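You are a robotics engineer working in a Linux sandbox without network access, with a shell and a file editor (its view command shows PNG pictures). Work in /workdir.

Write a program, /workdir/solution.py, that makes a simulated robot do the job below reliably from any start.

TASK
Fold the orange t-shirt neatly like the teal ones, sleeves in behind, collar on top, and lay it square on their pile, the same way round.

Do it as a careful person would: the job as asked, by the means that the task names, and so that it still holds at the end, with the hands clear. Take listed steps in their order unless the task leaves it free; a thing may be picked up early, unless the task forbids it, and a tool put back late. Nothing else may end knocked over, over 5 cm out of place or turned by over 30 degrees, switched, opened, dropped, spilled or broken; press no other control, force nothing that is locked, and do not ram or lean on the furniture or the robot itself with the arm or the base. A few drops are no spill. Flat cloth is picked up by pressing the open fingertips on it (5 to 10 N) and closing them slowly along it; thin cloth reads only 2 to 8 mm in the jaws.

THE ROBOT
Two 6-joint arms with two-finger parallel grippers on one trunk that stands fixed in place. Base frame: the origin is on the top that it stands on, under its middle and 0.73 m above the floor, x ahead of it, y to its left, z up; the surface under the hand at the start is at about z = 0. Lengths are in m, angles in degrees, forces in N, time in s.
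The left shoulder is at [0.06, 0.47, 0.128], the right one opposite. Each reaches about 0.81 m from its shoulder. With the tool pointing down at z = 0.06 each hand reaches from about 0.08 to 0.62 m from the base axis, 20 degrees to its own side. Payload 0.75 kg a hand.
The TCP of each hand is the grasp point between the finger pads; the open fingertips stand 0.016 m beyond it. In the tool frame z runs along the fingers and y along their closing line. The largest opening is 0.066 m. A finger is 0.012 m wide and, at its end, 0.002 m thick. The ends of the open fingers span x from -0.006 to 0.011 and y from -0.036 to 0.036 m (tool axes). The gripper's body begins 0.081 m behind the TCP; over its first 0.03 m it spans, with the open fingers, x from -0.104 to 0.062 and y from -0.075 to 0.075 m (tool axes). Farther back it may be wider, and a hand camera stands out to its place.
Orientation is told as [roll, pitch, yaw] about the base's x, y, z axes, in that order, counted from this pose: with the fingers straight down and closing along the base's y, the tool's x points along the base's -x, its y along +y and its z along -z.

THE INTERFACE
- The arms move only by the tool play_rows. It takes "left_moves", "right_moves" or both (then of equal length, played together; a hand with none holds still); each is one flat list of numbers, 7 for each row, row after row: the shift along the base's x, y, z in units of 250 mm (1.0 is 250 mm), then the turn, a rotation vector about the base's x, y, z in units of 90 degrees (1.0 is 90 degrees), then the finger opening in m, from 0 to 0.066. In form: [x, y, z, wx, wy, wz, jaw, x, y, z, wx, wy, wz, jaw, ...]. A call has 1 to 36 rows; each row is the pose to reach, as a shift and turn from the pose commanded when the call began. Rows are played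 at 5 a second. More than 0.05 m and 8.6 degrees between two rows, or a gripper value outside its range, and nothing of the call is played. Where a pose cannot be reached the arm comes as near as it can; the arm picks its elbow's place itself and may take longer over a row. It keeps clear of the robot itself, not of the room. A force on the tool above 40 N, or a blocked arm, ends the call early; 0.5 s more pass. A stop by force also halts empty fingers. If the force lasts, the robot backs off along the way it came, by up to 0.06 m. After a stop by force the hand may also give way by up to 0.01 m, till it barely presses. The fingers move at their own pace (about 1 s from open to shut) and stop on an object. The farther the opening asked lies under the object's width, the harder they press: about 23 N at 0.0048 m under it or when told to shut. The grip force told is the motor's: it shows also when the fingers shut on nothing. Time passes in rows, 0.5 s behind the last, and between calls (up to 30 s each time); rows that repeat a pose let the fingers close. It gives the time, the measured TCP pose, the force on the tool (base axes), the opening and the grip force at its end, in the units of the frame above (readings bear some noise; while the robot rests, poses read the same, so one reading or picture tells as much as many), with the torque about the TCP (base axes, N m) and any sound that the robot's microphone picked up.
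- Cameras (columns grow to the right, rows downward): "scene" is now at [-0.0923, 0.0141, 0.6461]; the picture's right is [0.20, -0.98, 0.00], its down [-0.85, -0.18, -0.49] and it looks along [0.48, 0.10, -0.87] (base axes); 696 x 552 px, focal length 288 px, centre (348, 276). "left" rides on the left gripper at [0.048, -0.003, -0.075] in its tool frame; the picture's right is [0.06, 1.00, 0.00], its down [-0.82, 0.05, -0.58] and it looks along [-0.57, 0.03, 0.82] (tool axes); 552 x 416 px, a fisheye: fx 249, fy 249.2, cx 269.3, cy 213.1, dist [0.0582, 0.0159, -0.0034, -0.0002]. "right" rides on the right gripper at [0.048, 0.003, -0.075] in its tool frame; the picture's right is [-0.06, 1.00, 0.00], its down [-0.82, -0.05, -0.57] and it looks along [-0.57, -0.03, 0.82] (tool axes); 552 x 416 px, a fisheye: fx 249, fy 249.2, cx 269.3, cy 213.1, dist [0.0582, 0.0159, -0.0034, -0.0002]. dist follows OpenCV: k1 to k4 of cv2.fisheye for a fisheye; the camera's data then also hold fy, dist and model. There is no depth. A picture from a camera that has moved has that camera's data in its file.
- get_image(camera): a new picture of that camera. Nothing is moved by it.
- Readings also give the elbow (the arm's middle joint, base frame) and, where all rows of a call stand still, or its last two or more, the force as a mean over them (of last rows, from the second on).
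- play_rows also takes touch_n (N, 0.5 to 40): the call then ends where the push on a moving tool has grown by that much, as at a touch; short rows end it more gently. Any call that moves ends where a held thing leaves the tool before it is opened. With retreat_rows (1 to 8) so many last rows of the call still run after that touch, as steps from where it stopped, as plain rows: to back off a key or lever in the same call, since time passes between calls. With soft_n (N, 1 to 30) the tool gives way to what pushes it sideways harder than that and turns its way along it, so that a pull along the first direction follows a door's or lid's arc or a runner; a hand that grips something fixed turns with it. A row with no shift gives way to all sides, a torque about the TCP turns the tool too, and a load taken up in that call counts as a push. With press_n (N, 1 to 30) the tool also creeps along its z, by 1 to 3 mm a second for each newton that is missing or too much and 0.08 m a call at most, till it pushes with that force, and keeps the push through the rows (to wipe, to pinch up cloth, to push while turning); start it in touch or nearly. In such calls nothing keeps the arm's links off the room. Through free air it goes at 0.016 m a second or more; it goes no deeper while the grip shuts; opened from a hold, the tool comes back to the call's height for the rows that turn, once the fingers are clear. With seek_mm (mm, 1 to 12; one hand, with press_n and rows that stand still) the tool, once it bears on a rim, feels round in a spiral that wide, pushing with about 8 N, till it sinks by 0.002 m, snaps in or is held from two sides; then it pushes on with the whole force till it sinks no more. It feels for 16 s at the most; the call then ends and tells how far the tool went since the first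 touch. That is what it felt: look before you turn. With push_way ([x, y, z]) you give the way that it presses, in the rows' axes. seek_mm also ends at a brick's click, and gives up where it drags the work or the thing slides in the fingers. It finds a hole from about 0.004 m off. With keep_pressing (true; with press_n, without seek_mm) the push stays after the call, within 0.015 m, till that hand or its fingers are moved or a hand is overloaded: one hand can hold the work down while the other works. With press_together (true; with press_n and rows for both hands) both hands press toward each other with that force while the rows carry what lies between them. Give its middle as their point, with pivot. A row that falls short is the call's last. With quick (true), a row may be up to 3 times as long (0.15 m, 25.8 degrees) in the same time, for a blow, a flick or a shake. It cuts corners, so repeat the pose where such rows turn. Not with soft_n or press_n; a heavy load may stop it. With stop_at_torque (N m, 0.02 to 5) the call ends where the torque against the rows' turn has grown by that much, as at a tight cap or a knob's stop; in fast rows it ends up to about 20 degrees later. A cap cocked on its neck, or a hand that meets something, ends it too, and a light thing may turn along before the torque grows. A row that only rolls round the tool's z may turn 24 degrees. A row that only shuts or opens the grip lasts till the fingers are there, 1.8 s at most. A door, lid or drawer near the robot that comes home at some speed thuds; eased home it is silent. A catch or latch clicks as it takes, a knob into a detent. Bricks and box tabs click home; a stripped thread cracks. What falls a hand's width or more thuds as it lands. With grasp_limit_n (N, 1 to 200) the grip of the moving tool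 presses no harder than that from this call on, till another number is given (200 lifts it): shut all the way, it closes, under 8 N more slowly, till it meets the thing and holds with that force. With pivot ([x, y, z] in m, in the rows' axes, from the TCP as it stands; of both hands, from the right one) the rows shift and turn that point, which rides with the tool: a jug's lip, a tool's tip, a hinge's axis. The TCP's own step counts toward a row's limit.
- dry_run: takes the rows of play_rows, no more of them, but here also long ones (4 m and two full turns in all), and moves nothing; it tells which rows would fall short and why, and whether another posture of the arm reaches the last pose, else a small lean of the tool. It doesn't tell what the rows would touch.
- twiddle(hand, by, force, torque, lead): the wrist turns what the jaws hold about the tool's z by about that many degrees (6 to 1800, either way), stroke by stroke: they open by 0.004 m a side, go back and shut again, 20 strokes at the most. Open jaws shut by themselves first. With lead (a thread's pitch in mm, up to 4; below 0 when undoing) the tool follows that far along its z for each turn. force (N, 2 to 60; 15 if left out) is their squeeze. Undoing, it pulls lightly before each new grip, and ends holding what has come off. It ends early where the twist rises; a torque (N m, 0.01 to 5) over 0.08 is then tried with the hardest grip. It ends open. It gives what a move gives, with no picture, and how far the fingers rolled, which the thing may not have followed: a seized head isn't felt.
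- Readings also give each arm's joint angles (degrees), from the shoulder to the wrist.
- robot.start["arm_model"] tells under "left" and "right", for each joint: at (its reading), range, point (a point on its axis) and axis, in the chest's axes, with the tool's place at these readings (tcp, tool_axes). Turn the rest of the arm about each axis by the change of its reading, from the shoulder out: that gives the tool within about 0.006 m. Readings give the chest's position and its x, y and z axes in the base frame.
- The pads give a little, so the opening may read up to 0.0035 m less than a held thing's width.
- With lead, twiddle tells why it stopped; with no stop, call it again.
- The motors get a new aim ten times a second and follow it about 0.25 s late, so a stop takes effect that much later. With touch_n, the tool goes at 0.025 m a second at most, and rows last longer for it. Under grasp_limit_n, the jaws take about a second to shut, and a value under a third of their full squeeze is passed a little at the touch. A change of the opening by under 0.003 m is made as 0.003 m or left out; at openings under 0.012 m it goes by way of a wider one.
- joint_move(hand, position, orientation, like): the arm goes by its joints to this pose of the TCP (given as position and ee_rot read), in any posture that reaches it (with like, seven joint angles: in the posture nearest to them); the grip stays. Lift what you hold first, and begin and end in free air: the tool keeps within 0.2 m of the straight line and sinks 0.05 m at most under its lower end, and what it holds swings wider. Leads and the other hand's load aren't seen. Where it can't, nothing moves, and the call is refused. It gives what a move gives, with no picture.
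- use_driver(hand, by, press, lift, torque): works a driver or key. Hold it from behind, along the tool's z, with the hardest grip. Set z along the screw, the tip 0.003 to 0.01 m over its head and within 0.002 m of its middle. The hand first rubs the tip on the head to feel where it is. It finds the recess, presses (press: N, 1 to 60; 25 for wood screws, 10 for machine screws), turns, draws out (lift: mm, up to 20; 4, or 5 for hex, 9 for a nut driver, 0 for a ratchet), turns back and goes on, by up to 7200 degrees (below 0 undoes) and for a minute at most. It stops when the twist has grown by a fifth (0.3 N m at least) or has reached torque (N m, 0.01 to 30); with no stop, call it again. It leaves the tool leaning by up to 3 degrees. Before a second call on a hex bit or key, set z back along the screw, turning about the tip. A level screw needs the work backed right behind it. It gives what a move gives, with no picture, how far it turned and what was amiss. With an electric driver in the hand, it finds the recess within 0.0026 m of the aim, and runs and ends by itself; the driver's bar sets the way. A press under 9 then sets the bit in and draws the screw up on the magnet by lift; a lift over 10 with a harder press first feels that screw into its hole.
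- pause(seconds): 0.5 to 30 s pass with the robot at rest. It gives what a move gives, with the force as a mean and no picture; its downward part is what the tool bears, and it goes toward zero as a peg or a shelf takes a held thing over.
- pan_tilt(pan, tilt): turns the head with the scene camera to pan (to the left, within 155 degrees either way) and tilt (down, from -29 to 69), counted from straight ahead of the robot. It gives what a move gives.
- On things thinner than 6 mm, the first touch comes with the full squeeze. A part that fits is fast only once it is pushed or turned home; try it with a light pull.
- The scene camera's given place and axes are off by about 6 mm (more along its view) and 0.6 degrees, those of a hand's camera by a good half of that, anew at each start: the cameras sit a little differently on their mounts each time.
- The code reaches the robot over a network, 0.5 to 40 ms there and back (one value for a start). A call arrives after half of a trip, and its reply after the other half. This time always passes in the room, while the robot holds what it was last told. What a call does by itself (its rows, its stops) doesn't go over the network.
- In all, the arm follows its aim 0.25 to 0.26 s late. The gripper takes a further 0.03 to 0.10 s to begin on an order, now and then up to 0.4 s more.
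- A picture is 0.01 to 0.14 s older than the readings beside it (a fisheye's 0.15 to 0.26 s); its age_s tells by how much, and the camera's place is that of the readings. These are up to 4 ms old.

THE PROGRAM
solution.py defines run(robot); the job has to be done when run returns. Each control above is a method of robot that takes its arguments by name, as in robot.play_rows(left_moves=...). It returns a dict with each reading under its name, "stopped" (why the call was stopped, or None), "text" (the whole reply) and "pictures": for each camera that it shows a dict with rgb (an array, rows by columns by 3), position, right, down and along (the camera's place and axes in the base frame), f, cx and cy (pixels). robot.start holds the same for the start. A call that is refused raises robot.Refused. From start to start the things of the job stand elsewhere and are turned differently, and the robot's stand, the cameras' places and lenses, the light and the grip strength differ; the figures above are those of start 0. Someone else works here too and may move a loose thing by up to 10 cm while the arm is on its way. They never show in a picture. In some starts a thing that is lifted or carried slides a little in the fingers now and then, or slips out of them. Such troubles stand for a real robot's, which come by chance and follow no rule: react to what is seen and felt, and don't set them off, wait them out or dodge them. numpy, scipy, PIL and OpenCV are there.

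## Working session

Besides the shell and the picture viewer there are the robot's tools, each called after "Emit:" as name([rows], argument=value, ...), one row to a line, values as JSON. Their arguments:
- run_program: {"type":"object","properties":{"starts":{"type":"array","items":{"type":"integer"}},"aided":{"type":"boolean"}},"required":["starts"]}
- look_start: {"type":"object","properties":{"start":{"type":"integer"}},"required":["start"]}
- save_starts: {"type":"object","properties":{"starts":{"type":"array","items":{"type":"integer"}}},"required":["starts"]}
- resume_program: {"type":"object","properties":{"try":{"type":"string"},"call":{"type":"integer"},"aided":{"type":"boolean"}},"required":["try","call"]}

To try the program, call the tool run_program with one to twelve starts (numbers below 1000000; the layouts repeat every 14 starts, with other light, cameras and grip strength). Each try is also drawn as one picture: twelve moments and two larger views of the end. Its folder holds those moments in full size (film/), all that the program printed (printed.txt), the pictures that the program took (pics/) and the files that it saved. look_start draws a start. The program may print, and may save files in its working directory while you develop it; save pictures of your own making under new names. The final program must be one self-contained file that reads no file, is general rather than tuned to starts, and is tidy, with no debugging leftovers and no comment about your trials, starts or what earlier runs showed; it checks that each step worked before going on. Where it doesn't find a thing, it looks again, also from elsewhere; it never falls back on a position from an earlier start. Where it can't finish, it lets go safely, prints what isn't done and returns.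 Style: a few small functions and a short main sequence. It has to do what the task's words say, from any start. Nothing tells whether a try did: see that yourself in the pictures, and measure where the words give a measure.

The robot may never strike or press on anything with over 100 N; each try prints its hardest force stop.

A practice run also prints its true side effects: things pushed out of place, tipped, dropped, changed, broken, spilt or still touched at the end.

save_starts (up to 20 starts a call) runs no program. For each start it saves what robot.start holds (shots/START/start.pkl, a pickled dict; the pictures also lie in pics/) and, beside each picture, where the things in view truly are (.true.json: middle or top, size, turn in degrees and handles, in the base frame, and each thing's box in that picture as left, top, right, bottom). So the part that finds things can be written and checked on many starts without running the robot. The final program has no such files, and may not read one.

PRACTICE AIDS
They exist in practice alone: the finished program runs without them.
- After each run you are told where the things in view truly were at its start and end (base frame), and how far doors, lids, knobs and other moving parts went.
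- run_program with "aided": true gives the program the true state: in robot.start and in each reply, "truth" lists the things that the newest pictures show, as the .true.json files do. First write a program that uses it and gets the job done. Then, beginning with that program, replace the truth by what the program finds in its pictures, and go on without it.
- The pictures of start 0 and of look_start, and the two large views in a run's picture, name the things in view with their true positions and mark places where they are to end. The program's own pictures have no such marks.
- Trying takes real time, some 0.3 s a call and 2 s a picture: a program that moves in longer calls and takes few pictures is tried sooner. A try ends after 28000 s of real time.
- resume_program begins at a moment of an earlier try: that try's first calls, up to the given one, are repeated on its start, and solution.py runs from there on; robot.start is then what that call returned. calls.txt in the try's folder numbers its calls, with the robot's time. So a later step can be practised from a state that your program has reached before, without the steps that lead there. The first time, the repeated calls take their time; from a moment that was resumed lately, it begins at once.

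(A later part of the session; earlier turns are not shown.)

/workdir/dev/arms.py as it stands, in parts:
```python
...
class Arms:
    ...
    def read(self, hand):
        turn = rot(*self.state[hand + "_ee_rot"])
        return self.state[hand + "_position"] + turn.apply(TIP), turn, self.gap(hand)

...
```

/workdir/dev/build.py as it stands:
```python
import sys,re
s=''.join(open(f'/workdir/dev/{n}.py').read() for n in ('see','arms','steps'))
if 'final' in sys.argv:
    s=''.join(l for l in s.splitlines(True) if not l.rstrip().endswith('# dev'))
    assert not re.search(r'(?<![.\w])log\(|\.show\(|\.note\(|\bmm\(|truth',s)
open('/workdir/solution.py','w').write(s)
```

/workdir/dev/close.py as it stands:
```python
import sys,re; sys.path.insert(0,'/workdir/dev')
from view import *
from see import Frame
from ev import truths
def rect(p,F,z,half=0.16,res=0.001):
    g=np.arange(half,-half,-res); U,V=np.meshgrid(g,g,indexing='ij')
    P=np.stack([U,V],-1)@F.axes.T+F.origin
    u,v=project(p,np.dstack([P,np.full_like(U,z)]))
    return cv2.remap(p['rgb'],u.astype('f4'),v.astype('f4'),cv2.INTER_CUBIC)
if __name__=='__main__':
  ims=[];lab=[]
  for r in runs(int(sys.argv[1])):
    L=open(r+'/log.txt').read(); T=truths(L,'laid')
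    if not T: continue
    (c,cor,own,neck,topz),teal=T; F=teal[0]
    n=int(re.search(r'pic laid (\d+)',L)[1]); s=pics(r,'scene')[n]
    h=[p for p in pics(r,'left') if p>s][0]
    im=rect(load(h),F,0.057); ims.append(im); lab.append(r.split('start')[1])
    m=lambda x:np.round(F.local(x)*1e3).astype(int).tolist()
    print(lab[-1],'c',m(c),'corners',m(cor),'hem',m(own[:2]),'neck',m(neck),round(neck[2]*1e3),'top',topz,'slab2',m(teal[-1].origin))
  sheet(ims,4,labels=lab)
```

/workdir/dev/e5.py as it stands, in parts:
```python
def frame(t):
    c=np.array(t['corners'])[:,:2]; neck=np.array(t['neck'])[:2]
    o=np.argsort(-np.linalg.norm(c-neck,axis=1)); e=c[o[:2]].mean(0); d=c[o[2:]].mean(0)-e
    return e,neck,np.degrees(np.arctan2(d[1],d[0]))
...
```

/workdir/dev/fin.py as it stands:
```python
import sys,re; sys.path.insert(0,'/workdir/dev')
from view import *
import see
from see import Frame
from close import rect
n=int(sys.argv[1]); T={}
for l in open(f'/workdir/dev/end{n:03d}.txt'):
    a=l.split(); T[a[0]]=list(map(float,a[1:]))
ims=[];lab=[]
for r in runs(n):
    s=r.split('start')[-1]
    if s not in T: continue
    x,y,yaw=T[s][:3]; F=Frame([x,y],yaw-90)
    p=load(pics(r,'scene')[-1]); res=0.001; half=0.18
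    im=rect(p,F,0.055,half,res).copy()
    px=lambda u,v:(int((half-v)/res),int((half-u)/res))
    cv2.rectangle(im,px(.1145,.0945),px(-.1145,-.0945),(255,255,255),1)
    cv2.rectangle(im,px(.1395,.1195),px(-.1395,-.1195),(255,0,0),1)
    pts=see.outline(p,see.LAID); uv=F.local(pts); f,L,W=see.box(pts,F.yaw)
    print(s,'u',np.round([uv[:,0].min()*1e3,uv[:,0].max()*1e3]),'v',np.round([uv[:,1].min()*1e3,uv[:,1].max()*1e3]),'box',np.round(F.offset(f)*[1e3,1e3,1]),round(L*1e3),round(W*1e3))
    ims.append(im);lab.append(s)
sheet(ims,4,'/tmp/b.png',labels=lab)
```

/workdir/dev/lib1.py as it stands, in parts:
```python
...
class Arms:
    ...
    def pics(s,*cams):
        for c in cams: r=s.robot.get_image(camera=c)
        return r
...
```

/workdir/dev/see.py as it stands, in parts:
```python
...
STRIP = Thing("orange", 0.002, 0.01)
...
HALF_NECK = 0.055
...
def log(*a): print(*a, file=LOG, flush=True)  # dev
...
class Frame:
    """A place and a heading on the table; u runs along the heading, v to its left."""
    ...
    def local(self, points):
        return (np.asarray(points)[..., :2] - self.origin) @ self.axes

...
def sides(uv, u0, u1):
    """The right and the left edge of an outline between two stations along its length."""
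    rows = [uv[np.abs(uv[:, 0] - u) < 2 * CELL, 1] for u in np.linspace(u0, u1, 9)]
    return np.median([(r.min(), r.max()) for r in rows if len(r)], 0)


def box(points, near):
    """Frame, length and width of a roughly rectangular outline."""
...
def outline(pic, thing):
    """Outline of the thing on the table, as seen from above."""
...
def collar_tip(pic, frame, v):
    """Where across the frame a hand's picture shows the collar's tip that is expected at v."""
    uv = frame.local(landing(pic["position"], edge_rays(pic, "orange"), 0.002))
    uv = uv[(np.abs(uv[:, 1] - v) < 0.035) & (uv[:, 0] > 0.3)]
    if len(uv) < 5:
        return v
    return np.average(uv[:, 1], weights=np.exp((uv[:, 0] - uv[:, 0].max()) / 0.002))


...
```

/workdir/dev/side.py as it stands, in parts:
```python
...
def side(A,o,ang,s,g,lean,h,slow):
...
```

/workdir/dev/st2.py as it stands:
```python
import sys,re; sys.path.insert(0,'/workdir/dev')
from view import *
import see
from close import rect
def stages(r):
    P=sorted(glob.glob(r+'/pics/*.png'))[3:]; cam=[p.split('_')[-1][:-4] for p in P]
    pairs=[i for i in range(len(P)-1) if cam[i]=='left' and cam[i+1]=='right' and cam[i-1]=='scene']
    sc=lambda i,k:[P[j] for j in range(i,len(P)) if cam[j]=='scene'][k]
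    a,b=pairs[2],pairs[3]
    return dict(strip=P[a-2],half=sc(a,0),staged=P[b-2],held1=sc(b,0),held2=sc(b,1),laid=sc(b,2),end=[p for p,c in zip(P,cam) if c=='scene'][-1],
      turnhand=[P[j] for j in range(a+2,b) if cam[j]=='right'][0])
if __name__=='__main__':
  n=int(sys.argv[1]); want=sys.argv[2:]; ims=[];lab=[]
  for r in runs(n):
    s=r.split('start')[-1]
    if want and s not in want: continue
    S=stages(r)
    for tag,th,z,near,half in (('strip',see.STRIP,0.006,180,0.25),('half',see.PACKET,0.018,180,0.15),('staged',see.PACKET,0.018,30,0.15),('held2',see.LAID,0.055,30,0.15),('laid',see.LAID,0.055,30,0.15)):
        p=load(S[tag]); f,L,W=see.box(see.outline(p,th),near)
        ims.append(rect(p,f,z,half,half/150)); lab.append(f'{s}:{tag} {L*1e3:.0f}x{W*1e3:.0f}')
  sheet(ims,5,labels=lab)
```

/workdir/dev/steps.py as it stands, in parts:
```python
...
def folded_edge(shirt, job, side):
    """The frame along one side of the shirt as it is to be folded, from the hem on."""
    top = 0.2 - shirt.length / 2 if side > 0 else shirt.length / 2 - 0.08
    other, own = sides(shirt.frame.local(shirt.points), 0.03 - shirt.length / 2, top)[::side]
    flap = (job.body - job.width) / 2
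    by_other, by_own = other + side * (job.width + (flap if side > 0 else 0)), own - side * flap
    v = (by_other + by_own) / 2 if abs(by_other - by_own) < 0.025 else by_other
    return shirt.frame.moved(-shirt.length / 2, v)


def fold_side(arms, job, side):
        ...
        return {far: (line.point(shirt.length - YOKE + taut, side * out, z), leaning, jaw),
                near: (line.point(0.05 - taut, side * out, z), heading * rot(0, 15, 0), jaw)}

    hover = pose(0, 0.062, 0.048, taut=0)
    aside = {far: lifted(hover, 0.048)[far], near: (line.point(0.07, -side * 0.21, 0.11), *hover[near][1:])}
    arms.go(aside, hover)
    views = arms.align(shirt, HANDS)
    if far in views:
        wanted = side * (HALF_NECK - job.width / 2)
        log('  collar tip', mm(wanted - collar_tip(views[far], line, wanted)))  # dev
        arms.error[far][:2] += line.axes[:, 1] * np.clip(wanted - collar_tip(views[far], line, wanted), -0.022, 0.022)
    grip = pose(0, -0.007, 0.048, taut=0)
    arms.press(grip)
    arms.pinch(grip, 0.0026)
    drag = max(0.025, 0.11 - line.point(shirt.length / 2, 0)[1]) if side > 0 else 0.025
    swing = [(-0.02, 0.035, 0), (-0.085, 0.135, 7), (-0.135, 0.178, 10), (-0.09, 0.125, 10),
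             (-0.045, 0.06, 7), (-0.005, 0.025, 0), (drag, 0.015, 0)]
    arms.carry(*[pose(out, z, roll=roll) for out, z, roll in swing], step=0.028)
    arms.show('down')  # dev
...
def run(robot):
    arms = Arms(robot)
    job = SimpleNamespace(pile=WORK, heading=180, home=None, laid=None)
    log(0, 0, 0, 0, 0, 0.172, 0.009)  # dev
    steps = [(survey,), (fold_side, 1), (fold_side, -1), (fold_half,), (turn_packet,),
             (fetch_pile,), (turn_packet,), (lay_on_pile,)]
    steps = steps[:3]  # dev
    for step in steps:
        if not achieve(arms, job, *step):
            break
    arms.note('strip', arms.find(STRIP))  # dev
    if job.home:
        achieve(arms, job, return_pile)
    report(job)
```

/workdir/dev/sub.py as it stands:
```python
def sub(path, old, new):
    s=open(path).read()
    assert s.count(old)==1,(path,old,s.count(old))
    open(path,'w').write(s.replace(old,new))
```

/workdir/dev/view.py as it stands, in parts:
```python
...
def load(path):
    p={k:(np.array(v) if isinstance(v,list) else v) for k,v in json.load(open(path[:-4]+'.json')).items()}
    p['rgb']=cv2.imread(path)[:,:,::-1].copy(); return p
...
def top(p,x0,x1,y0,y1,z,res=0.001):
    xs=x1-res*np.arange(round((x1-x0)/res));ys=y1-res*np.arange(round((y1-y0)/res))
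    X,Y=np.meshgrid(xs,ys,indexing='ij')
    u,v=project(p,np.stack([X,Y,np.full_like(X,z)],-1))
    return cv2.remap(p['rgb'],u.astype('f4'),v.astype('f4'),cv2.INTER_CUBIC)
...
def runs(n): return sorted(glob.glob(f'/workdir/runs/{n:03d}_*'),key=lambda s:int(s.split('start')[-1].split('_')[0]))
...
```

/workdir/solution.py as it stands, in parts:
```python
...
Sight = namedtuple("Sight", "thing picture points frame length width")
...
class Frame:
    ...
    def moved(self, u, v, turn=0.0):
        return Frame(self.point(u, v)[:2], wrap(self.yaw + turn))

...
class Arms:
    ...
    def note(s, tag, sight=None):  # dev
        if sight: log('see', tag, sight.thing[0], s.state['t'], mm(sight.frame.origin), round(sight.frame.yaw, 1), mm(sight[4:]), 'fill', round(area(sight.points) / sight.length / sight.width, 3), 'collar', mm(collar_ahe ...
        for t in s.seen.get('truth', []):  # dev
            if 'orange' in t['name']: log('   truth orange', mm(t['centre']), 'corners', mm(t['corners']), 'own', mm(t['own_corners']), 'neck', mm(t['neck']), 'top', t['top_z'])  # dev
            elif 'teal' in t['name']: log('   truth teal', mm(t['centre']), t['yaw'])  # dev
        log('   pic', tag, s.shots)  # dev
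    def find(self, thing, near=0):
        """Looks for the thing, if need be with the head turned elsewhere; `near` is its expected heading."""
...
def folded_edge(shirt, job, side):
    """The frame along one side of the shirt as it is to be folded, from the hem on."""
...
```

View /tmp/a.png

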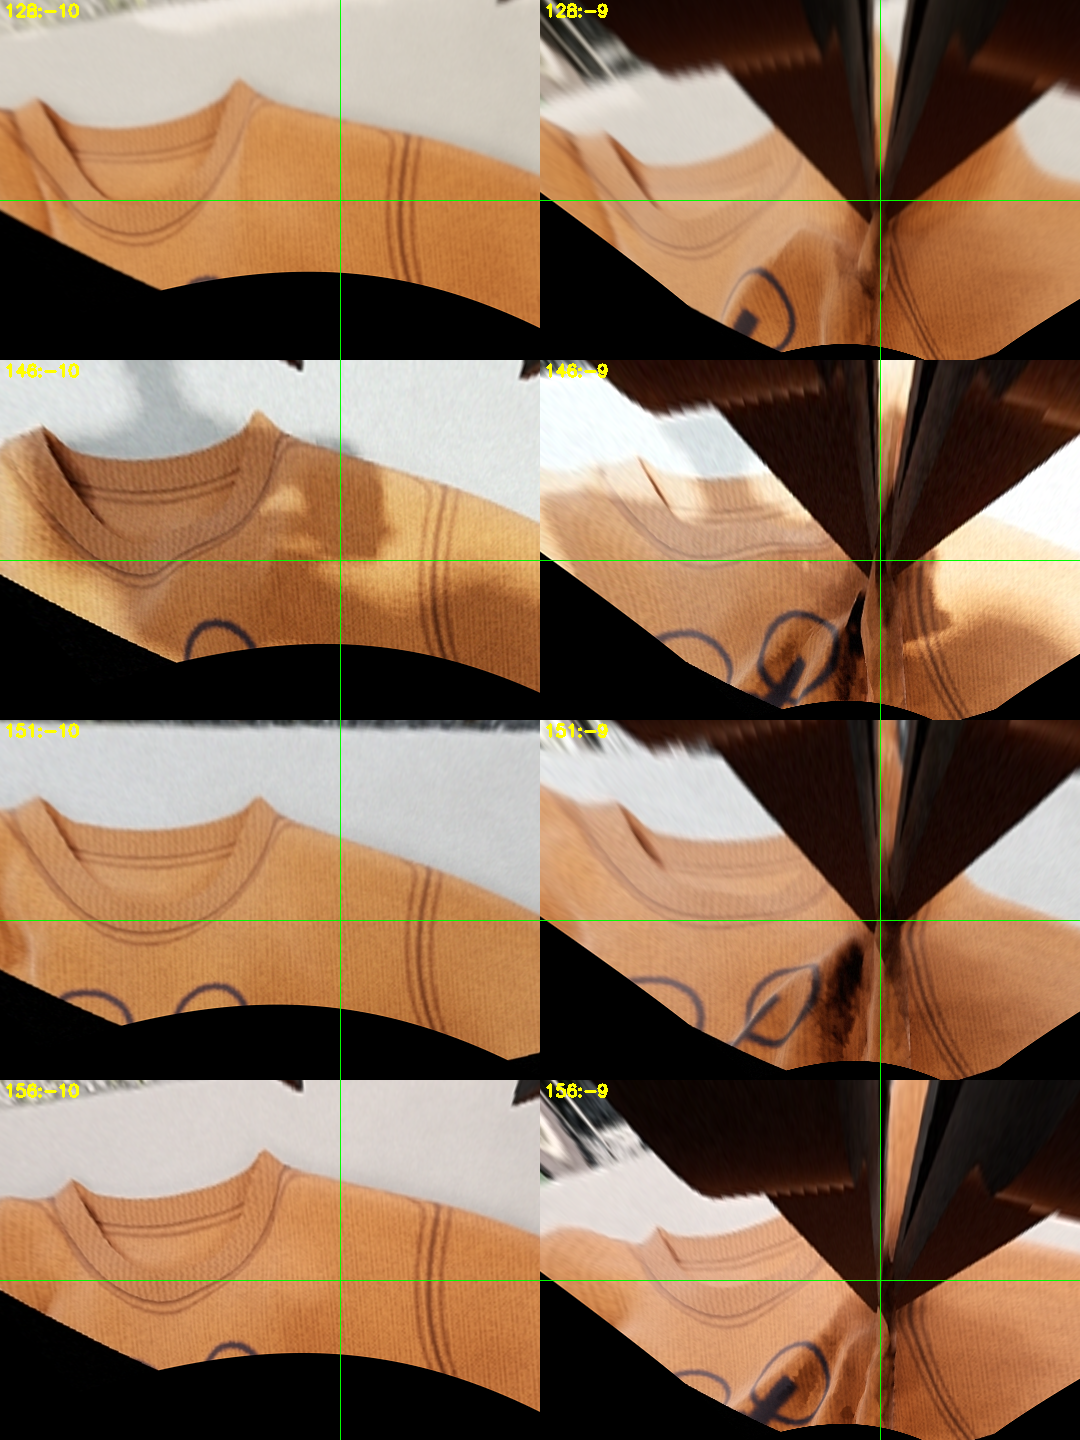

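```bash
cd /workdir && cat > dev/t43.py <<'E'
import sys,re; sys.path.insert(0,'/workdir/dev')
from st2 import *
R=[];N=[]
for n in (38,39,40,41,42,43):
  for r in runs(n):
    s=r.split('start')[-1]; L=open(r+'/log.txt').read()
    p=load(pics(r,'scene')[int(re.findall(r'pic strip (\d+)',L)[0])]); pts=see.outline(p,see.STRIP); f,Ln,W=see.box(pts,0); uv=f.local(pts)
    tips=[]
    for sg in (1,-1):
        m=uv[(np.abs(uv[:,1]-sg*0.055)<0.028)]; w=np.exp((m[:,0]-m[:,0].max())/0.002); tips.append(np.average(m[:,1],weights=w))
    c=np.mean(tips); top=uv[uv[:,0]>Ln/2-0.07]
    l,rr=top[:,1].max()-c,c-top[:,1].min()
    al=[(np.array(a.split(),float),np.array(b.split(),float)) for a,b in re.findall(r'align hand \[(.*?)\] \[(.*?)\]',L)]
    ct=[int(x) for x in re.findall(r'collar tip (-?\d+)',L)]
    parts=L.split('see side orange')
    def last(part,h):
        m=re.findall(r'press t=\S+ '+h+r' tip=(\[.*?\]) aim=(\[.*?\]) rot=(\[.*?\])',part.split('down t')[0])[-1]; return [np.array(eval(x)) for x in m]
    a=last(parts[1],'l'); b=last(parts[2],'r')
    hem=np.diff(see.sides(uv,-Ln/2+0.02,-Ln/2+0.06))[0]
    R.append([l*1e3,rr*1e3,al[0][1][0],al[3][1][0],a[2][0],b[2][0],a[0][1]-a[1][1],b[0][1]-b[1][1],ct[0],ct[1],hem*1e3,al[1][1][0],al[2][1][0],al[0][1][2],al[3][1][2]]);N.append((n,s))
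R=np.array(R); names='left right roll1 roll2 rd1 rd2 lag1 lag2 ct1 ct2 hem nroll1 nroll2 yaw1 yaw2'.split()
print(len(R)); C=np.corrcoef(R.T)
for i in (0,1,10): print(names[i],{k:round(float(c),2) for k,c in zip(names,C[i])})
print(dict(zip(names,R.mean(0).round(1).tolist()))); print(dict(zip(names,R.std(0).round(1).tolist())))
for y,xs in ((0,(2,13)),(1,(3,14)),(10,(11,12))):
    A=np.c_[R[:,xs],np.ones(len(R))]; k=np.linalg.lstsq(A,R[:,y],rcond=None)[0]; print(names[y],[names[x] for x in xs],k.round(2),'resid',np.std(R[:,y]-A@k).round(1))
S=sorted({s for n,s in N},key=int)
for s in S:
    m=np.array([x[1]==s for x in N]); print(s,'L',R[m,0].round().astype(int),'roll1',R[m,2].mean().round(1),'| R',R[m,1].round().astype(int),'roll2',R[m,3].mean().round(1),'ct2',R[m,9].astype(int))
E
python3 dev/t43.py
```

```text
64
left {'left': 1.0, 'right': -0.23, 'roll1': 0.2, 'roll2': -0.01, 'rd1': -0.19, 'rd2': -0.09, 'lag1': -0.13, 'lag2': -0.13, 'ct1': -0.03, 'ct2': 0.12, 'hem': 0.11, 'nroll1': 0.09, 'nroll2': -0.09, 'yaw1': -0.24, 'yaw2': 0.21}
right {'left': -0.23, 'right': 1.0, 'roll1': -0.1, 'roll2': 0.19, 'rd1': 0.11, 'rd2': -0.14, 'lag1': 0.12, 'lag2': -0.08, 'ct1': 0.06, 'ct2': -0.26, 'hem': 0.25, 'nroll1': -0.24, 'nroll2': 0.2, 'yaw1': 0.14, 'yaw2': -0.39}
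hem {'left': 0.11, 'right': 0.25, 'roll1': 0.38, 'roll2': -0.19, 'rd1': -0.12, 'rd2': 0.19, 'lag1': 0.2, 'lag2': 0.26, 'ct1': 0.4, 'ct2': -0.11, 'hem': 1.0, 'nroll1': -0.12, 'nroll2': -0.03, 'yaw1': -0.03, 'yaw2': 0.23}
{'left': 85.0, 'right': 92.1, 'roll1': -0.3, 'roll2': -1.3, 'rd1': -1.2, 'rd2': 1.3, 'lag1': -1.0, 'lag2': 0.9, 'ct1': 4.9, 'ct2': -12.0, 'hem': 165.0, 'nroll1': -1.4, 'nroll2': -1.1, 'yaw1': -0.5, 'yaw2': -1.3}
{'left': 6.8, 'right': 10.4, 'roll1': 1.6, 'roll2': 2.0, 'rd1': 0.3, 'rd2': 0.4, 'lag1': 0.8, 'lag2': 1.1, 'ct1': 8.5, 'ct2': 8.0, 'hem': 9.2, 'nroll1': 1.3, 'nroll2': 1.3, 'yaw1': 1.6, 'yaw2': 1.9}
left ['roll1', 'yaw1'] [ 0.27 -0.88 84.68] resid 6.6
right ['roll2', 'yaw2'] [ 0.27 -1.99 89.81] resid 9.6
hem ['nroll1', 'nroll2'] [-8.3000e-01 -7.0000e-02  1.6375e+02] resid 9.1
118 L [86] roll1 -1.3 | R [77] roll2 -1.2 ct2 [-17]
128 L [80 71] roll1 -1.6 | R [128 110] roll2 0.4 ct2 [-31 -32]
132 L [77] roll1 -1.8 | R [93] roll2 -2.2 ct2 [-15]
142 L [87] roll1 -1.8 | R [88] roll2 2.9 ct2 [-19]
145 L [77 79 80 76] roll1 0.0 | R [85 74 87 97] roll2 -1.6 ct2 [ -4  -8 -22  -8]
146 L [89 77 81 88 87 94] roll1 -1.7 | R [ 85 108  91  98  98  82] roll2 -1.2 ct2 [-19 -20 -18 -19 -18 -20]
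147 L [78 88 88 83 93] roll1 0.8 | R [90 81 98 76 84] roll2 -3.1 ct2 [-13 -16 -15 -13 -15]
148 L [85 79 88 90] roll1 -0.8 | R [81 85 91 78] roll2 -2.3 ct2 [ -6 -11  -9  -8]
149 L [80 81 85 86 80] roll1 -0.8 | R [ 96 102  95  97 103] roll2 -3.3 ct2 [ -1   0 -23  -4   0]
150 L [75 89 88 88 96] roll1 -0.7 | R [83 99 88 98 84] roll2 1.6 ct2 [-10 -12 -28  -7 -25]
151 L [94 76 98 90 87 79] roll1 3.5 | R [87 98 86 98 92 97] roll2 -0.7 ct2 [-5 -5 -6 -8 -4 -5]
152 L [87 89 78 85] roll1 -2.2 | R [75 75 82 80] roll2 -2.9 ct2 [-16   7  -1  -4]
153 L [ 89  92 101  92] roll1 0.7 | R [95 88 89 97] roll2 -2.3 ct2 [ 1  0 -1 -6]
154 L [83 86 81 94 88] roll1 0.6 | R [ 89  96 100  98  93] roll2 -4.4 ct2 [-10  -8  -9  -9 -11]
155 L [ 75  74  89 105  84] roll1 0.1 | R [82 86 88 94 92] roll2 -0.3 ct2 [-16 -14 -14 -14 -16]
156 L [92 77 86 83 82 78] roll1 -2.3 | R [ 94 116  99 119  99 100] roll2 1.6 ct2 [-18 -19 -17 -16 -18 -17]
```

```bash
cd /workdir && python3 dev/build.py && cat > dev/t44.py <<'E'
import sys,re,os; sys.path.insert(0,'/workdir/dev'); sys.path.insert(0,'/workdir')
from st2 import *
os.chdir('/tmp')
import solution as S
from types import SimpleNamespace as NS
def sight(path,th):
    p=load(path); pts=S.outline(p,th); return S.Sight(th,p,pts,*S.box(pts,0))
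R=[]
for n in (39,40,41,42,43):
  for r in runs(n):
    s=r.split('start')[-1]; L=open(r+'/log.txt').read(); P=pics(r,'scene')
    k=[int(x) for x in re.findall(r'pic side (\d+)',L)]
    pw=eval(re.search(r'see home teal \S+ \[.*?\] \S+ (\[.*?\])',L)[1])[1]/1e3
    a=sight(P[k[0]],S.FLAT); b=sight(P[k[1]],S.FLAT); c=sight(P[int(re.findall(r'pic strip (\d+)',L)[0])],S.STRIP)
    rr,ll=S.sides(a.frame.local(a.points),0.03-a.length/2,0.2-a.length/2)
    job=NS(width=pw+0.003,body=ll-rr)
    e=S.folded_edge(b,job,-1); line=e.moved(0,S.TAPER,-np.degrees(S.TAPER/(b.length-0.065)))
    uv=line.local(b.points); own,plan=S.sides(uv,0.03,0.07); plan_top=S.sides(uv,b.length-0.09,b.length-0.05)[1]
    uv=c.frame.local(c.points); hem=np.diff(S.sides(uv,-c.length/2+0.03,-c.length/2+0.07))[0]; mid=np.diff(S.sides(uv,-0.03,0.01))[0]
    ct=[int(x) for x in re.findall(r'collar tip (-?\d+)',L)]
    R.append([plan*1e3,hem*1e3,mid*1e3,plan_top*1e3,ct[1],b.frame.yaw-a.frame.yaw,job.width*1e3,job.body*1e3,-own*1e3,a.frame.yaw])
    if n in (40,42): print(n,s,np.round(R[-1],1))
R=np.array(R); names='plan hem mid plan_top ct2 dyaw width body flap yaw0'.split(); C=np.corrcoef(R.T)
print(dict(zip(names,R.mean(0).round(1).tolist()))); print(dict(zip(names,R.std(0).round(1).tolist())))
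for i in (1,2,4): print(names[i],{k:round(float(c),2) for k,c in zip(names,C[i])})
print(np.polyfit(R[:,0],R[:,1],1),np.std(R[:,1]-R[:,0]))
E
python3 dev/t44.py
```

```text
40 145 [158.7 175.2 165.4 189.9 -22.    1.4 182.  328.7  69.3   2.6]
40 146 [143.4 166.2 168.  181.4 -18.   -0.7 184.  332.6  84.3   1.6]
40 147 [153.6 172.5 173.9 179.3 -15.    2.2 183.  331.1  90.6   2.3]
40 148 [143.6 147.  166.9 175.8  -9.    1.4 179.  329.7  88.5   2. ]
40 149 [161.3 188.5 173.7 198.6 -23.    1.5 187.  332.6  68.7   3.1]
40 150 [158.2 161.5 173.1 198.2 -28.    0.6 187.  333.4  63.8   2. ]
40 151 [159.1 172.8 171.9 185.6  -6.   -0.4 191.  334.4  87.4   2.2]
40 152 [150.6 156.4 150.5 181.5  -1.    0.7 181.  328.3  89.7   2.3]
40 153 [152.4 166.6 173.8 181.2  -1.    0.9 187.  332.2  87.7   2. ]
40 154 [ 1.591e+02  1.751e+02  1.759e+02  1.873e+02 -9.000e+00  2.000e-01
  1.910e+02  3.315e+02  8.550e+01  1.600e+00]
40 155 [144.2 150.7 154.2 181.8 -14.    1.  182.  332.2  85.8   1.7]
40 156 [150.  154.5 163.9 182.  -17.    1.1 185.  331.5  86.3   1.2]
42 118 [148.6 158.8 157.6 181.  -17.   -0.5 182.  326.3  84.7   1.7]
42 128 [ 1.551e+02  1.793e+02  1.795e+02  1.870e+02 -3.100e+01 -1.000e-01
  1.840e+02  3.344e+02  6.930e+01  2.100e+00]
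42 132 [146.1 153.6 161.8 178.  -15.    1.5 181.  329.3  86.    2.3]
42 142 [152.  167.3 160.  186.  -19.    1.4 188.  333.8  86.1   2.3]
42 146 [ 1.466e+02  1.680e+02  1.660e+02  1.821e+02 -1.800e+01 -2.000e-01
  1.840e+02  3.329e+02  8.390e+01  1.600e+00]
42 147 [153.1 162.9 161.9 184.  -15.    1.3 183.  331.1  89.    2.3]
42 149 [146.7 170.1 170.7 181.7   0.    0.7 186.  333.2  85.3   3.1]
42 150 [158.7 179.8 176.5 201.5 -25.    0.9 187.  333.4  63.3   2. ]
42 151 [ 1.572e+02  1.789e+02  1.700e+02  1.841e+02 -4.000e+00 -1.000e-01
  1.910e+02  3.344e+02  8.520e+01  2.200e+00]
42 154 [160.8 176.  172.3 186.2 -11.    1.1 192.  332.2  85.5   1.7]
42 155 [143.2 152.  148.1 180.8 -16.    1.3 182.  332.3  85.1   1.8]
42 156 [149.3 153.9 164.4 180.4 -18.    0.8 186.  331.2  86.7   1.3]
{'plan': 150.4, 'hem': 165.2, 'mid': 166.5, 'plan_top': 183.4, 'ct2': -12.5, 'dyaw': 0.6, 'width': 185.3, 'body': 331.8, 'flap': 83.8, 'yaw0': 2.0}
{'plan': 5.4, 'hem': 9.1, 'mid': 7.3, 'plan_top': 5.4, 'ct2': 8.2, 'dyaw': 0.8, 'width': 3.7, 'body': 2.0, 'flap': 6.6, 'yaw0': 0.4}
hem {'plan': 0.64, 'hem': 1.0, 'mid': 0.68, 'plan_top': 0.6, 'ct2': -0.17, 'dyaw': -0.18, 'width': 0.59, 'body': 0.48, 'flap': -0.49, 'yaw0': 0.29}
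mid {'plan': 0.48, 'hem': 0.68, 'mid': 1.0, 'plan_top': 0.55, 'ct2': -0.13, 'dyaw': -0.16, 'width': 0.62, 'body': 0.55, 'flap': -0.47, 'yaw0': 0.08}
ct2 {'plan': -0.14, 'hem': -0.17, 'mid': -0.13, 'plan_top': -0.44, 'ct2': 1.0, 'dyaw': 0.12, 'width': 0.14, 'body': -0.2, 'flap': 0.57, 'yaw0': 0.29}
[1.06641206 4.76509972] 7.038952685116399
```

```bash
set -e; cd /workdir/dev; python3 - <<'E'
from sub import sub
sub('steps.py',"if abs(by_other - by_own) < 0.025 else","if abs(by_other - by_own) < 0.042 else")
sub('steps.py',"wanted = side * (HALF_NECK - job.width / 2)\n","wanted = side * (HALF_NECK - job.width / 2) - 0.003\n")
sub('steps.py',"line, wanted), -0.022, 0.022)","line, wanted), -0.03, 0.03)")
sub('see.py',"(np.abs(uv[:, 1] - v) < 0.035) & (uv[:, 0] > 0.3)","(np.abs(uv[:, 1] - v) < 0.04) & (uv[:, 0] > 0.3)")
sub('steps.py',"    steps = steps[:3]  # dev\n","")
sub('steps.py',"    arms.note('strip', arms.find(STRIP))  # dev\n","")
E
cd /workdir; python3 dev/build.py; cat > dev/t45.py <<'E'
import sys,re,os; sys.path.insert(0,'/workdir/dev'); sys.path.insert(0,'/workdir')
from st2 import *
os.chdir('/tmp')
import solution as S
def sight(path,th):
    p=load(path); pts=S.outline(p,th); return S.Sight(th,p,pts,*S.box(pts,0))
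def diff(shirt,w,body,side):
    top = 0.2 - shirt.length / 2 if side > 0 else shirt.length / 2 - 0.08
    other, own = S.sides(shirt.frame.local(shirt.points), 0.03 - shirt.length / 2, top)[::side]
    flap = (body - w) / 2
    return other + side * (w + (flap if side > 0 else 0)) - (own - side * flap)
R=[]
for n in (39,40,41,42):
  for r in runs(n):
    L=open(r+'/log.txt').read(); P=pics(r,'scene')
    k=[int(x) for x in re.findall(r'pic side(?:done)? (\d+)',L)]
    pw=eval(re.search(r'see home teal \S+ \[.*?\] \S+ (\[.*?\])',L)[1])[1]/1e3
    s=[sight(P[i],S.FLAT) for i in k[:4]]; a=s[0]
    rr,ll=S.sides(a.frame.local(a.points),0.03-a.length/2,0.2-a.length/2)
    R.append([diff(x,pw+0.003,ll-rr,sd) for x,sd in zip(s,(1,1,-1,-1))])
R=np.array(R)*1e3; print('before1 after1 before2 after2'); print(R.mean(0).round(),R.min(0).round(),R.max(0).round())
E
python3 dev/t45.py; python3 dev/fake.py 0 2 | tail -5
```

```text
before1 after1 before2 after2
[  0.  95. -19. -91.] [  -0.   85.  -30. -103.] [  0. 107.  -8. -77.]
  home [-17, 0, 0] clearance 16
The shirt lies folded on the pile
0 129
The shirt lies folded on the pile
2 129
```

```bash
cd /workdir && python3 dev/build.py final && cp solution.py dev/final_044.py && echo "leftovers: $(grep -cE 'Slippery|INJECT|# dev|open\(|truth' solution.py)"; awk 'length>120' solution.py; wc -l solution.py; python3 -m pyflakes solution.py 2>&1 | head; python3 -c "import solution; print('imports ok')"; sed -n '/^def fold_side/,/^def abreast/p;/^def pinch_ridge/,/^def fold_half/p' solution.py
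```

```text
leftovers: 0
711 solution.py
python3.13: No module named pyflakes
imports ok
def fold_side(arms, job, side):
    """Fold a side and its sleeve in behind"""
    shirt = arms.find(FLAT)
    edge = folded_edge(shirt, job, side)
    if (side * edge.local(shirt.points)[:, 1]).max() < 0.035:
        return True
    # The fold runs inward toward the hem, so that the lower half stays hidden behind the upper.
    line = edge.moved(0, -side * TAPER, side * np.degrees(TAPER / (shirt.length - YOKE)))
    far, near = HANDS[::side]

    def pose(out, z, jaw=0, roll=0, taut=0.004):
        heading = rot(0, 0, line.yaw)
        leaning = heading * rot(-side * roll, 0, 0) * rot(0, -35, 0)
        return {far: (line.point(shirt.length - YOKE + taut, side * out, z), leaning, jaw),
                near: (line.point(0.05 - taut, side * out, z), heading * rot(0, 15, 0), jaw)}

    hover = pose(0, 0.062, 0.048, taut=0)
    aside = {far: lifted(hover, 0.048)[far], near: (line.point(0.07, -side * 0.21, 0.11), *hover[near][1:])}
    arms.go(aside, hover)
    views = arms.align(shirt, HANDS)
    if far in views:
        wanted = side * (HALF_NECK - job.width / 2) - 0.003
        arms.error[far][:2] += line.axes[:, 1] * np.clip(wanted - collar_tip(views[far], line, wanted), -0.03, 0.03)
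    grip = pose(0, -0.007, 0.048, taut=0)
    arms.press(grip)
    arms.pinch(grip, 0.0026)
    drag = max(0.025, 0.11 - line.point(shirt.length / 2, 0)[1]) if side > 0 else 0.025
    swing = [(-0.02, 0.035, 0), (-0.085, 0.135, 7), (-0.135, 0.178, 10), (-0.09, 0.125, 10),
             (-0.045, 0.06, 7), (-0.005, 0.025, 0), (drag, 0.015, 0)]
    arms.carry(*[pose(out, z, roll=roll) for out, z, roll in swing], step=0.028)
    arms.go(pose(drag, 0.015, 0.03))
    arms.park(pose(drag - 0.015, 0.08, 0.03), lifted(aside, 0.03))


def abreast(frame, u, z, jaw=0, pitch=0, half=GRIP):
def pinch_ridge(arms, ridge):
    """Takes the strip across its middle, with both hands level by the print so that the fold runs square."""
    grip = abreast(ridge, 0, -0.002, 0.05)
    arms.press(grip)
    for _ in range(2):
        lead = sum(print_offset(arms.picture(hand), 0.052) for hand in HANDS) - 0.001
        if not 0.002 < abs(lead) < 0.02:
            break
        for hand in HANDS:
            arms.error[hand][:2] -= ridge.axes[:, 0] * SIDE[hand] * lead / 2
        arms.press(grip)
    arms.pinch(grip, 0.0045)


def fold_half(arms, job):
```

Emit:
run_program(starts=[157,158,159,160,161,162,163,164,165,166,169,170])

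```text
start 157: the program ran to its end; ended at 136 s after 91 calls; force stops 0; side effects: none; picture: runs/044_start157/film.png
truly, at the start (base frame, m): orange t-shirt middle [0.291, 0.0, 0.002], its own corners (two of the hem, then the upper outer ends) [[0.054, 0.159, 0.002], [0.065, -0.174, 0.002], [0.415, -0.248, 0.003], [0.397, 0.256, 0.003]], the middle of its top edge [0.494, 0.007, 0.002], 100% lying open; folded teal t-shirt middle [0.388, 0.432, 0.031], turned 97.0 degrees; folded teal t-shirt middle [0.388, 0.424, 0.01], turned 94.0 degrees
truly, at the end (base frame, m): orange t-shirt middle [0.401, 0.419, 0.053], its own corners (two of the hem, then the upper outer ends) [[0.306, 0.405, 0.052], [0.309, 0.431, 0.052], [0.369, 0.381, 0.054], [0.334, 0.455, 0.051]], the middle of its top edge [0.295, 0.415, 0.048], 27% lying open; folded teal t-shirt middle [0.387, 0.421, 0.031], turned 92.0 degrees; folded teal t-shirt middle [0.385, 0.417, 0.01], turned 93.0 degrees
The shirt lies folded on the pile

start 158: the program ran to its end; ended at 153 s after 104 calls; force stops 0; side effects: none; picture: runs/044_start158/film.png
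truly, at the start (base frame, m): orange t-shirt middle [0.291, -0.1, 0.002], its own corners (two of the hem, then the upper outer ends) [[0.054, 0.059, 0.002], [0.065, -0.274, 0.002], [0.415, -0.348, 0.003], [0.397, 0.156, 0.003]], the middle of its top edge [0.494, -0.093, 0.002], 100% lying open; folded teal t-shirt middle [0.268, 0.3, 0.031], turned 113.0 degrees; folded teal t-shirt middle [0.271, 0.298, 0.01], turned 110.0 degrees
truly, at the end (base frame, m): orange t-shirt middle [0.274, 0.305, 0.053], its own corners (two of the hem, then the upper outer ends) [[0.182, 0.266, 0.05], [0.179, 0.295, 0.05], [0.247, 0.254, 0.055], [0.212, 0.339, 0.051]], the middle of its top edge [0.177, 0.27, 0.052], 27% lying open; folded teal t-shirt middle [0.272, 0.305, 0.031], turned 110.0 degrees; folded teal t-shirt middle [0.272, 0.306, 0.01], turned 109.0 degrees; clothes peg middle [0.39, 0.56, 0.005], turned 110.0 degrees; clothes peg middle [0.31, 0.58, 0.005], turned 55.0 degrees; clothes peg middle [0.22, 0.56, 0.005], turned 165.0 degrees
The shirt lies folded on the pile

start 159: the program ran to its end; ended at 146 s after 99 calls; force stops 0; side effects: none; picture: runs/044_start159/film.png
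truly, at the start (base frame, m): orange t-shirt middle [0.291, 0.0, 0.002], its own corners (two of the hem, then the upper outer ends) [[0.054, 0.159, 0.002], [0.065, -0.174, 0.002], [0.415, -0.248, 0.003], [0.397, 0.256, 0.003]], the middle of its top edge [0.494, 0.007, 0.002], 100% lying open; folded teal t-shirt middle [0.33, 0.392, 0.031], turned 101.0 degrees; folded teal t-shirt middle [0.331, 0.382, 0.01], turned 99.0 degrees
truly, at the end (base frame, m): orange t-shirt middle [0.342, 0.396, 0.052], its own corners (two of the hem, then the upper outer ends) [[0.237, 0.388, 0.054], [0.23, 0.432, 0.052], [0.313, 0.346, 0.055], [0.293, 0.434, 0.051]], the middle of its top edge [0.243, 0.378, 0.055], 28% lying open; folded teal t-shirt middle [0.343, 0.393, 0.031], turned 96.0 degrees; folded teal t-shirt middle [0.34, 0.387, 0.01], turned 98.0 degrees
The shirt lies folded on the pile

start 160: the program ran to its end; ended at 143 s after 95 calls; force stops 0; side effects: none; picture: runs/044_start160/film.png
truly, at the start (base frame, m): orange t-shirt middle [0.291, 0.0, 0.002], its own corners (two of the hem, then the upper outer ends) [[0.054, 0.159, 0.002], [0.065, -0.174, 0.002], [0.415, -0.248, 0.003], [0.397, 0.256, 0.003]], the middle of its top edge [0.494, 0.007, 0.002], 100% lying open; folded teal t-shirt middle [0.298, 0.426, 0.031], turned 104.0 degrees; folded teal t-shirt middle [0.299, 0.417, 0.01], turned 101.0 degrees
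truly, at the end (base frame, m): orange t-shirt middle [0.32, 0.434, 0.053], its own corners (two of the hem, then the upper outer ends) [[0.225, 0.386, 0.052], [0.226, 0.438, 0.053], [0.292, 0.364, 0.055], [0.261, 0.471, 0.053]], the middle of its top edge [0.214, 0.413, 0.048], 27% lying open; folded teal t-shirt middle [0.312, 0.43, 0.031], turned 101.0 degrees; folded teal t-shirt middle [0.311, 0.424, 0.01], turned 102.0 degrees
The shirt lies folded on the pile

start 161: the program ran to its end; ended at 139 s after 90 calls; force stops 0; side effects: none; picture: runs/044_start161/film.png
truly, at the start (base frame, m): orange t-shirt middle [0.291, 0.0, 0.002], its own corners (two of the hem, then the upper outer ends) [[0.054, 0.159, 0.002], [0.065, -0.174, 0.002], [0.415, -0.248, 0.003], [0.397, 0.256, 0.003]], the middle of its top edge [0.494, 0.007, 0.002], 100% lying open; folded teal t-shirt middle [0.286, 0.418, 0.031], turned 90.0 degrees; folded teal t-shirt middle [0.287, 0.416, 0.01], turned 88.0 degrees
truly, at the end (base frame, m): orange t-shirt middle [0.315, 0.404, 0.053], its own corners (two of the hem, then the upper outer ends) [[0.213, 0.374, 0.051], [0.203, 0.417, 0.053], [0.286, 0.382, 0.06], [0.286, 0.392, 0.06]], the middle of its top edge [0.214, 0.416, 0.052], 27% lying open; folded teal t-shirt middle [0.3, 0.418, 0.031], turned 86.0 degrees; folded teal t-shirt middle [0.297, 0.414, 0.01], turned 88.0 degrees
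The shirt lies folded on the pile

start 162: the program ran to its end; ended at 143 s after 94 calls; force stops 0; side effects: none; picture: runs/044_start162/film.png
truly, at the start (base frame, m): orange t-shirt middle [0.291, 0.0, 0.002], its own corners (two of the hem, then the upper outer ends) [[0.054, 0.159, 0.002], [0.065, -0.174, 0.002], [0.415, -0.248, 0.003], [0.397, 0.256, 0.003]], the middle of its top edge [0.494, 0.007, 0.002], 100% lying open; folded teal t-shirt middle [0.354, 0.435, 0.031], turned 86.0 degrees; folded teal t-shirt middle [0.355, 0.435, 0.01], turned 84.0 degrees
truly, at the end (base frame, m): orange t-shirt middle [0.375, 0.429, 0.054], its own corners (two of the hem, then the upper outer ends) [[0.276, 0.422, 0.049], [0.29, 0.464, 0.053], [0.33, 0.415, 0.055], [0.325, 0.481, 0.054]], the middle of its top edge [0.271, 0.447, 0.048], 27% lying open; folded teal t-shirt middle [0.365, 0.435, 0.031], turned 80.0 degrees; folded teal t-shirt middle [0.366, 0.44, 0.01], turned 82.0 degrees
The shirt lies folded on the pile

start 163: the program ran to its end; ended at 147 s after 99 calls; force stops 0; side effects: none; picture: runs/044_start163/film.png
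truly, at the start (base frame, m): orange t-shirt middle [0.291, 0.0, 0.002], its own corners (two of the hem, then the upper outer ends) [[0.054, 0.159, 0.002], [0.065, -0.174, 0.002], [0.415, -0.248, 0.003], [0.397, 0.256, 0.003]], the middle of its top edge [0.494, 0.007, 0.002], 100% lying open; folded teal t-shirt middle [0.312, 0.388, 0.031], turned 84.0 degrees; folded teal t-shirt middle [0.314, 0.391, 0.01], turned 81.0 degrees
truly, at the end (base frame, m): orange t-shirt middle [0.337, 0.371, 0.055], its own corners (two of the hem, then the upper outer ends) [[0.256, 0.389, 0.053], [0.234, 0.405, 0.049], [0.307, 0.37, 0.051], [0.344, 0.338, 0.069]], the middle of its top edge [0.233, 0.411, 0.052], 25% lying open; folded teal t-shirt middle [0.321, 0.381, 0.031], turned 79.0 degrees; folded teal t-shirt middle [0.324, 0.389, 0.01], turned 79.0 degrees
The shirt lies folded on the pile

start 164: the program ran to its end; ended at 152 s after 103 calls; force stops 0; side effects: none; picture: runs/044_start164/film.png
truly, at the start (base frame, m): orange t-shirt middle [0.291, 0.0, 0.002], its own corners (two of the hem, then the upper outer ends) [[0.054, 0.159, 0.002], [0.065, -0.174, 0.002], [0.415, -0.248, 0.003], [0.397, 0.256, 0.003]], the middle of its top edge [0.494, 0.007, 0.002], 100% lying open; folded teal t-shirt middle [0.342, 0.417, 0.031], turned 98.0 degrees; folded teal t-shirt middle [0.342, 0.409, 0.01], turned 95.0 degrees
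truly, at the end (base frame, m): orange t-shirt middle [0.353, 0.417, 0.053], its own corners (two of the hem, then the upper outer ends) [[0.25, 0.391, 0.052], [0.256, 0.426, 0.051], [0.318, 0.37, 0.055], [0.304, 0.469, 0.051]], the middle of its top edge [0.25, 0.4, 0.054], 27% lying open; folded teal t-shirt middle [0.34, 0.414, 0.031], turned 96.0 degrees; folded teal t-shirt middle [0.338, 0.408, 0.01], turned 97.0 degrees
The shirt lies folded on the pile

start 165: the program ran to its end; ended at 152 s after 100 calls; force stops 0; side effects: none; picture: runs/044_start165/film.png
truly, at the start (base frame, m): orange t-shirt middle [0.291, 0.0, 0.002], its own corners (two of the hem, then the upper outer ends) [[0.054, 0.159, 0.002], [0.065, -0.174, 0.002], [0.415, -0.248, 0.003], [0.397, 0.256, 0.003]], the middle of its top edge [0.494, 0.007, 0.002], 100% lying open; folded teal t-shirt middle [0.365, 0.432, 0.031], turned 73.0 degrees; folded teal t-shirt middle [0.366, 0.427, 0.01], turned 70.0 degrees
truly, at the end (base frame, m): orange t-shirt middle [0.384, 0.405, 0.053], its own corners (two of the hem, then the upper outer ends) [[0.283, 0.424, 0.051], [0.294, 0.454, 0.052], [0.334, 0.378, 0.054], [0.371, 0.484, 0.049]], the middle of its top edge [0.292, 0.453, 0.055], 26% lying open; folded teal t-shirt middle [0.376, 0.417, 0.031], turned 62.0 degrees; folded teal t-shirt middle [0.378, 0.411, 0.01], turned 65.0 degrees
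The shirt lies folded on the pile

start 166: the program ran to its end; ended at 142 s after 94 calls; force stops 0; side effects: none; picture: runs/044_start166/film.png
truly, at the start (base frame, m): orange t-shirt middle [0.291, 0.0, 0.002], its own corners (two of the hem, then the upper outer ends) [[0.054, 0.159, 0.002], [0.065, -0.174, 0.002], [0.415, -0.248, 0.003], [0.397, 0.256, 0.003]], the middle of its top edge [0.494, 0.007, 0.002], 100% lying open; folded teal t-shirt middle [0.311, 0.4, 0.031], turned 72.0 degrees; folded teal t-shirt middle [0.313, 0.395, 0.01], turned 70.0 degrees
truly, at the end (base frame, m): orange t-shirt middle [0.335, 0.384, 0.055], its own corners (two of the hem, then the upper outer ends) [[0.245, 0.394, 0.051], [0.255, 0.43, 0.048], [0.283, 0.361, 0.055], [0.313, 0.446, 0.051]], the middle of its top edge [0.234, 0.434, 0.044], 26% lying open; folded teal t-shirt middle [0.326, 0.39, 0.031], turned 68.0 degrees; folded teal t-shirt middle [0.326, 0.388, 0.01], turned 67.0 degrees
The shirt lies folded on the pile

start 169: the program ran to its end; ended at 146 s after 97 calls; force stops 0; side effects: none; picture: runs/044_start169/film.png
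truly, at the start (base frame, m): orange t-shirt middle [0.291, 0.0, 0.002], its own corners (two of the hem, then the upper outer ends) [[0.054, 0.159, 0.002], [0.065, -0.174, 0.002], [0.415, -0.248, 0.003], [0.397, 0.256, 0.003]], the middle of its top edge [0.494, 0.007, 0.002], 100% lying open; folded teal t-shirt middle [0.305, 0.4, 0.031], turned 111.0 degrees; folded teal t-shirt middle [0.307, 0.396, 0.01], turned 108.0 degrees
truly, at the end (base frame, m): orange t-shirt middle [0.352, 0.401, 0.054], its own corners (two of the hem, then the upper outer ends) [[0.25, 0.373, 0.052], [0.257, 0.409, 0.05], [0.322, 0.339, 0.05], [0.33, 0.446, 0.054]], the middle of its top edge [0.244, 0.369, 0.054], 25% lying open; folded teal t-shirt middle [0.334, 0.401, 0.031], turned 99.0 degrees; folded teal t-shirt middle [0.333, 0.396, 0.01], turned 100.0 degrees
The shirt lies folded on the pile

start 170: the program ran to its end; ended at 145 s after 99 calls; force stops 0; side effects: none; picture: runs/044_start170/film.png
truly, at the start (base frame, m): orange t-shirt middle [0.291, 0.0, 0.002], its own corners (two of the hem, then the upper outer ends) [[0.054, 0.159, 0.002], [0.065, -0.174, 0.002], [0.415, -0.248, 0.003], [0.397, 0.256, 0.003]], the middle of its top edge [0.494, 0.007, 0.002], 100% lying open; folded teal t-shirt middle [0.283, 0.381, 0.031], turned 84.0 degrees; folded teal t-shirt middle [0.285, 0.383, 0.01], turned 81.0 degrees
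truly, at the end (base frame, m): orange t-shirt middle [0.312, 0.37, 0.053], its own corners (two of the hem, then the upper outer ends) [[0.212, 0.372, 0.057], [0.218, 0.406, 0.05], [0.263, 0.34, 0.056], [0.275, 0.432, 0.051]], the middle of its top edge [0.205, 0.368, 0.059], 26% lying open; folded teal t-shirt middle [0.302, 0.372, 0.031], turned 81.0 degrees; folded teal t-shirt middle [0.298, 0.377, 0.01], turned 83.0 degrees
The shirt lies folded on the pile
```

```bash
cd /workdir && cat > dev/end044.txt <<'E'
157 0.387 0.421 92 0.401 0.419 0.295 0.415 0.388 0.432 97
158 0.272 0.305 110 0.274 0.305 0.177 0.270 0.268 0.300 113
159 0.343 0.393 96 0.342 0.396 0.243 0.378 0.330 0.392 101
160 0.312 0.430 101 0.320 0.434 0.214 0.413 0.298 0.426 104
161 0.300 0.418 86 0.315 0.404 0.214 0.416 0.286 0.418 90
162 0.365 0.435 80 0.375 0.429 0.271 0.447 0.354 0.435 86
163 0.321 0.381 79 0.337 0.371 0.233 0.411 0.312 0.388 84
164 0.340 0.414 96 0.353 0.417 0.250 0.400 0.342 0.417 98
165 0.376 0.417 62 0.384 0.405 0.292 0.453 0.365 0.432 73
166 0.326 0.390 68 0.335 0.384 0.234 0.434 0.311 0.400 72
169 0.334 0.401 99 0.352 0.401 0.244 0.369 0.305 0.400 111
170 0.302 0.372 81 0.312 0.370 0.205 0.368 0.283 0.381 84
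E
cat > dev/tr.py <<'E'
import sys; sys.path.insert(0,'/workdir/dev')
import numpy as np
from see import Frame
for l in open(f'/workdir/dev/end{int(sys.argv[1]):03d}.txt'):
    s,*a=l.split(); a=list(map(float,a)); F=Frame(a[:2],a[2]-90); m=lambda p:np.round(F.local(np.array(p))*1e3).astype(int)
    print(s,'middle',m(a[3:5]),'neck',m(a[5:7]),'pile moved',round(np.hypot(a[0]-a[7],a[1]-a[8])*1e3),'mm',a[2]-a[9],'deg')
E
python3 dev/tr.py 44; python3 dev/fin.py 44
```

```text
157 middle [14 -2] neck [-92  -3] pile moved 11 mm -5.0 deg
158 middle [ 2 -1] neck [-101    0] pile moved 6 mm -3.0 deg
159 middle [-1  3] neck [-101   -4] pile moved 13 mm -5.0 deg
160 middle [9 2] neck [-99   2] pile moved 15 mm -3.0 deg
161 middle [ 16 -13] neck [-86  -8] pile moved 14 mm -4.0 deg
162 middle [11 -4] neck [-95  -5] pile moved 11 mm -6.0 deg
163 middle [18 -7] neck [-92  13] pile moved 11 mm -5.0 deg
164 middle [13  2] neck [-91  -5] pile moved 4 mm -2.0 deg
165 middle [13 -7] neck [-91  -8] pile moved 19 mm -11.0 deg
166 middle [11 -2] neck [-102    6] pile moved 18 mm -4.0 deg
169 middle [18 -3] neck [-94 -18] pile moved 29 mm -12.0 deg
170 middle [10  0] neck [-95 -19] pile moved 21 mm -3.0 deg
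157 u [-102.  123.] v [-117.   84.] box [ 13. -10.   2.] 225 186
158 u [-112.  109.] v [-106.   99.] box [-3. -6. -2.] 217 189
159 u [-117.  110.] v [-110.   88.] box [ -2. -11.  -4.] 222 184
160 u [-105.  123.] v [-85. 106.] box [10. 15.  0.] 226 175
161 u [-114.  117.] v [-122.   89.] box [ 2. -9.  8.] 214 190
162 u [-110.  111.] v [-114.   92.] box [ 1. -5.  3.] 225 186
163 u [-116.  104.] v [-98.  84.] box [-5. -4. -0.] 217 167
164 u [-108.  107.] v [-100.   89.] box [-3. -7. -3.] 215 173
165 u [-111.  105.] v [-123.   74.] box [ -7. -19.   6.] 214 173
166 u [-108.  121.] v [-102.   89.] box [ 6. -6. -3.] 222 180
169 u [-99. 124.] v [-112.   63.] box [ 13. -25.   2.] 220 168
170 u [-112.  104.] v [-110.   85.] box [-3. -8. -0.] 213 179
```

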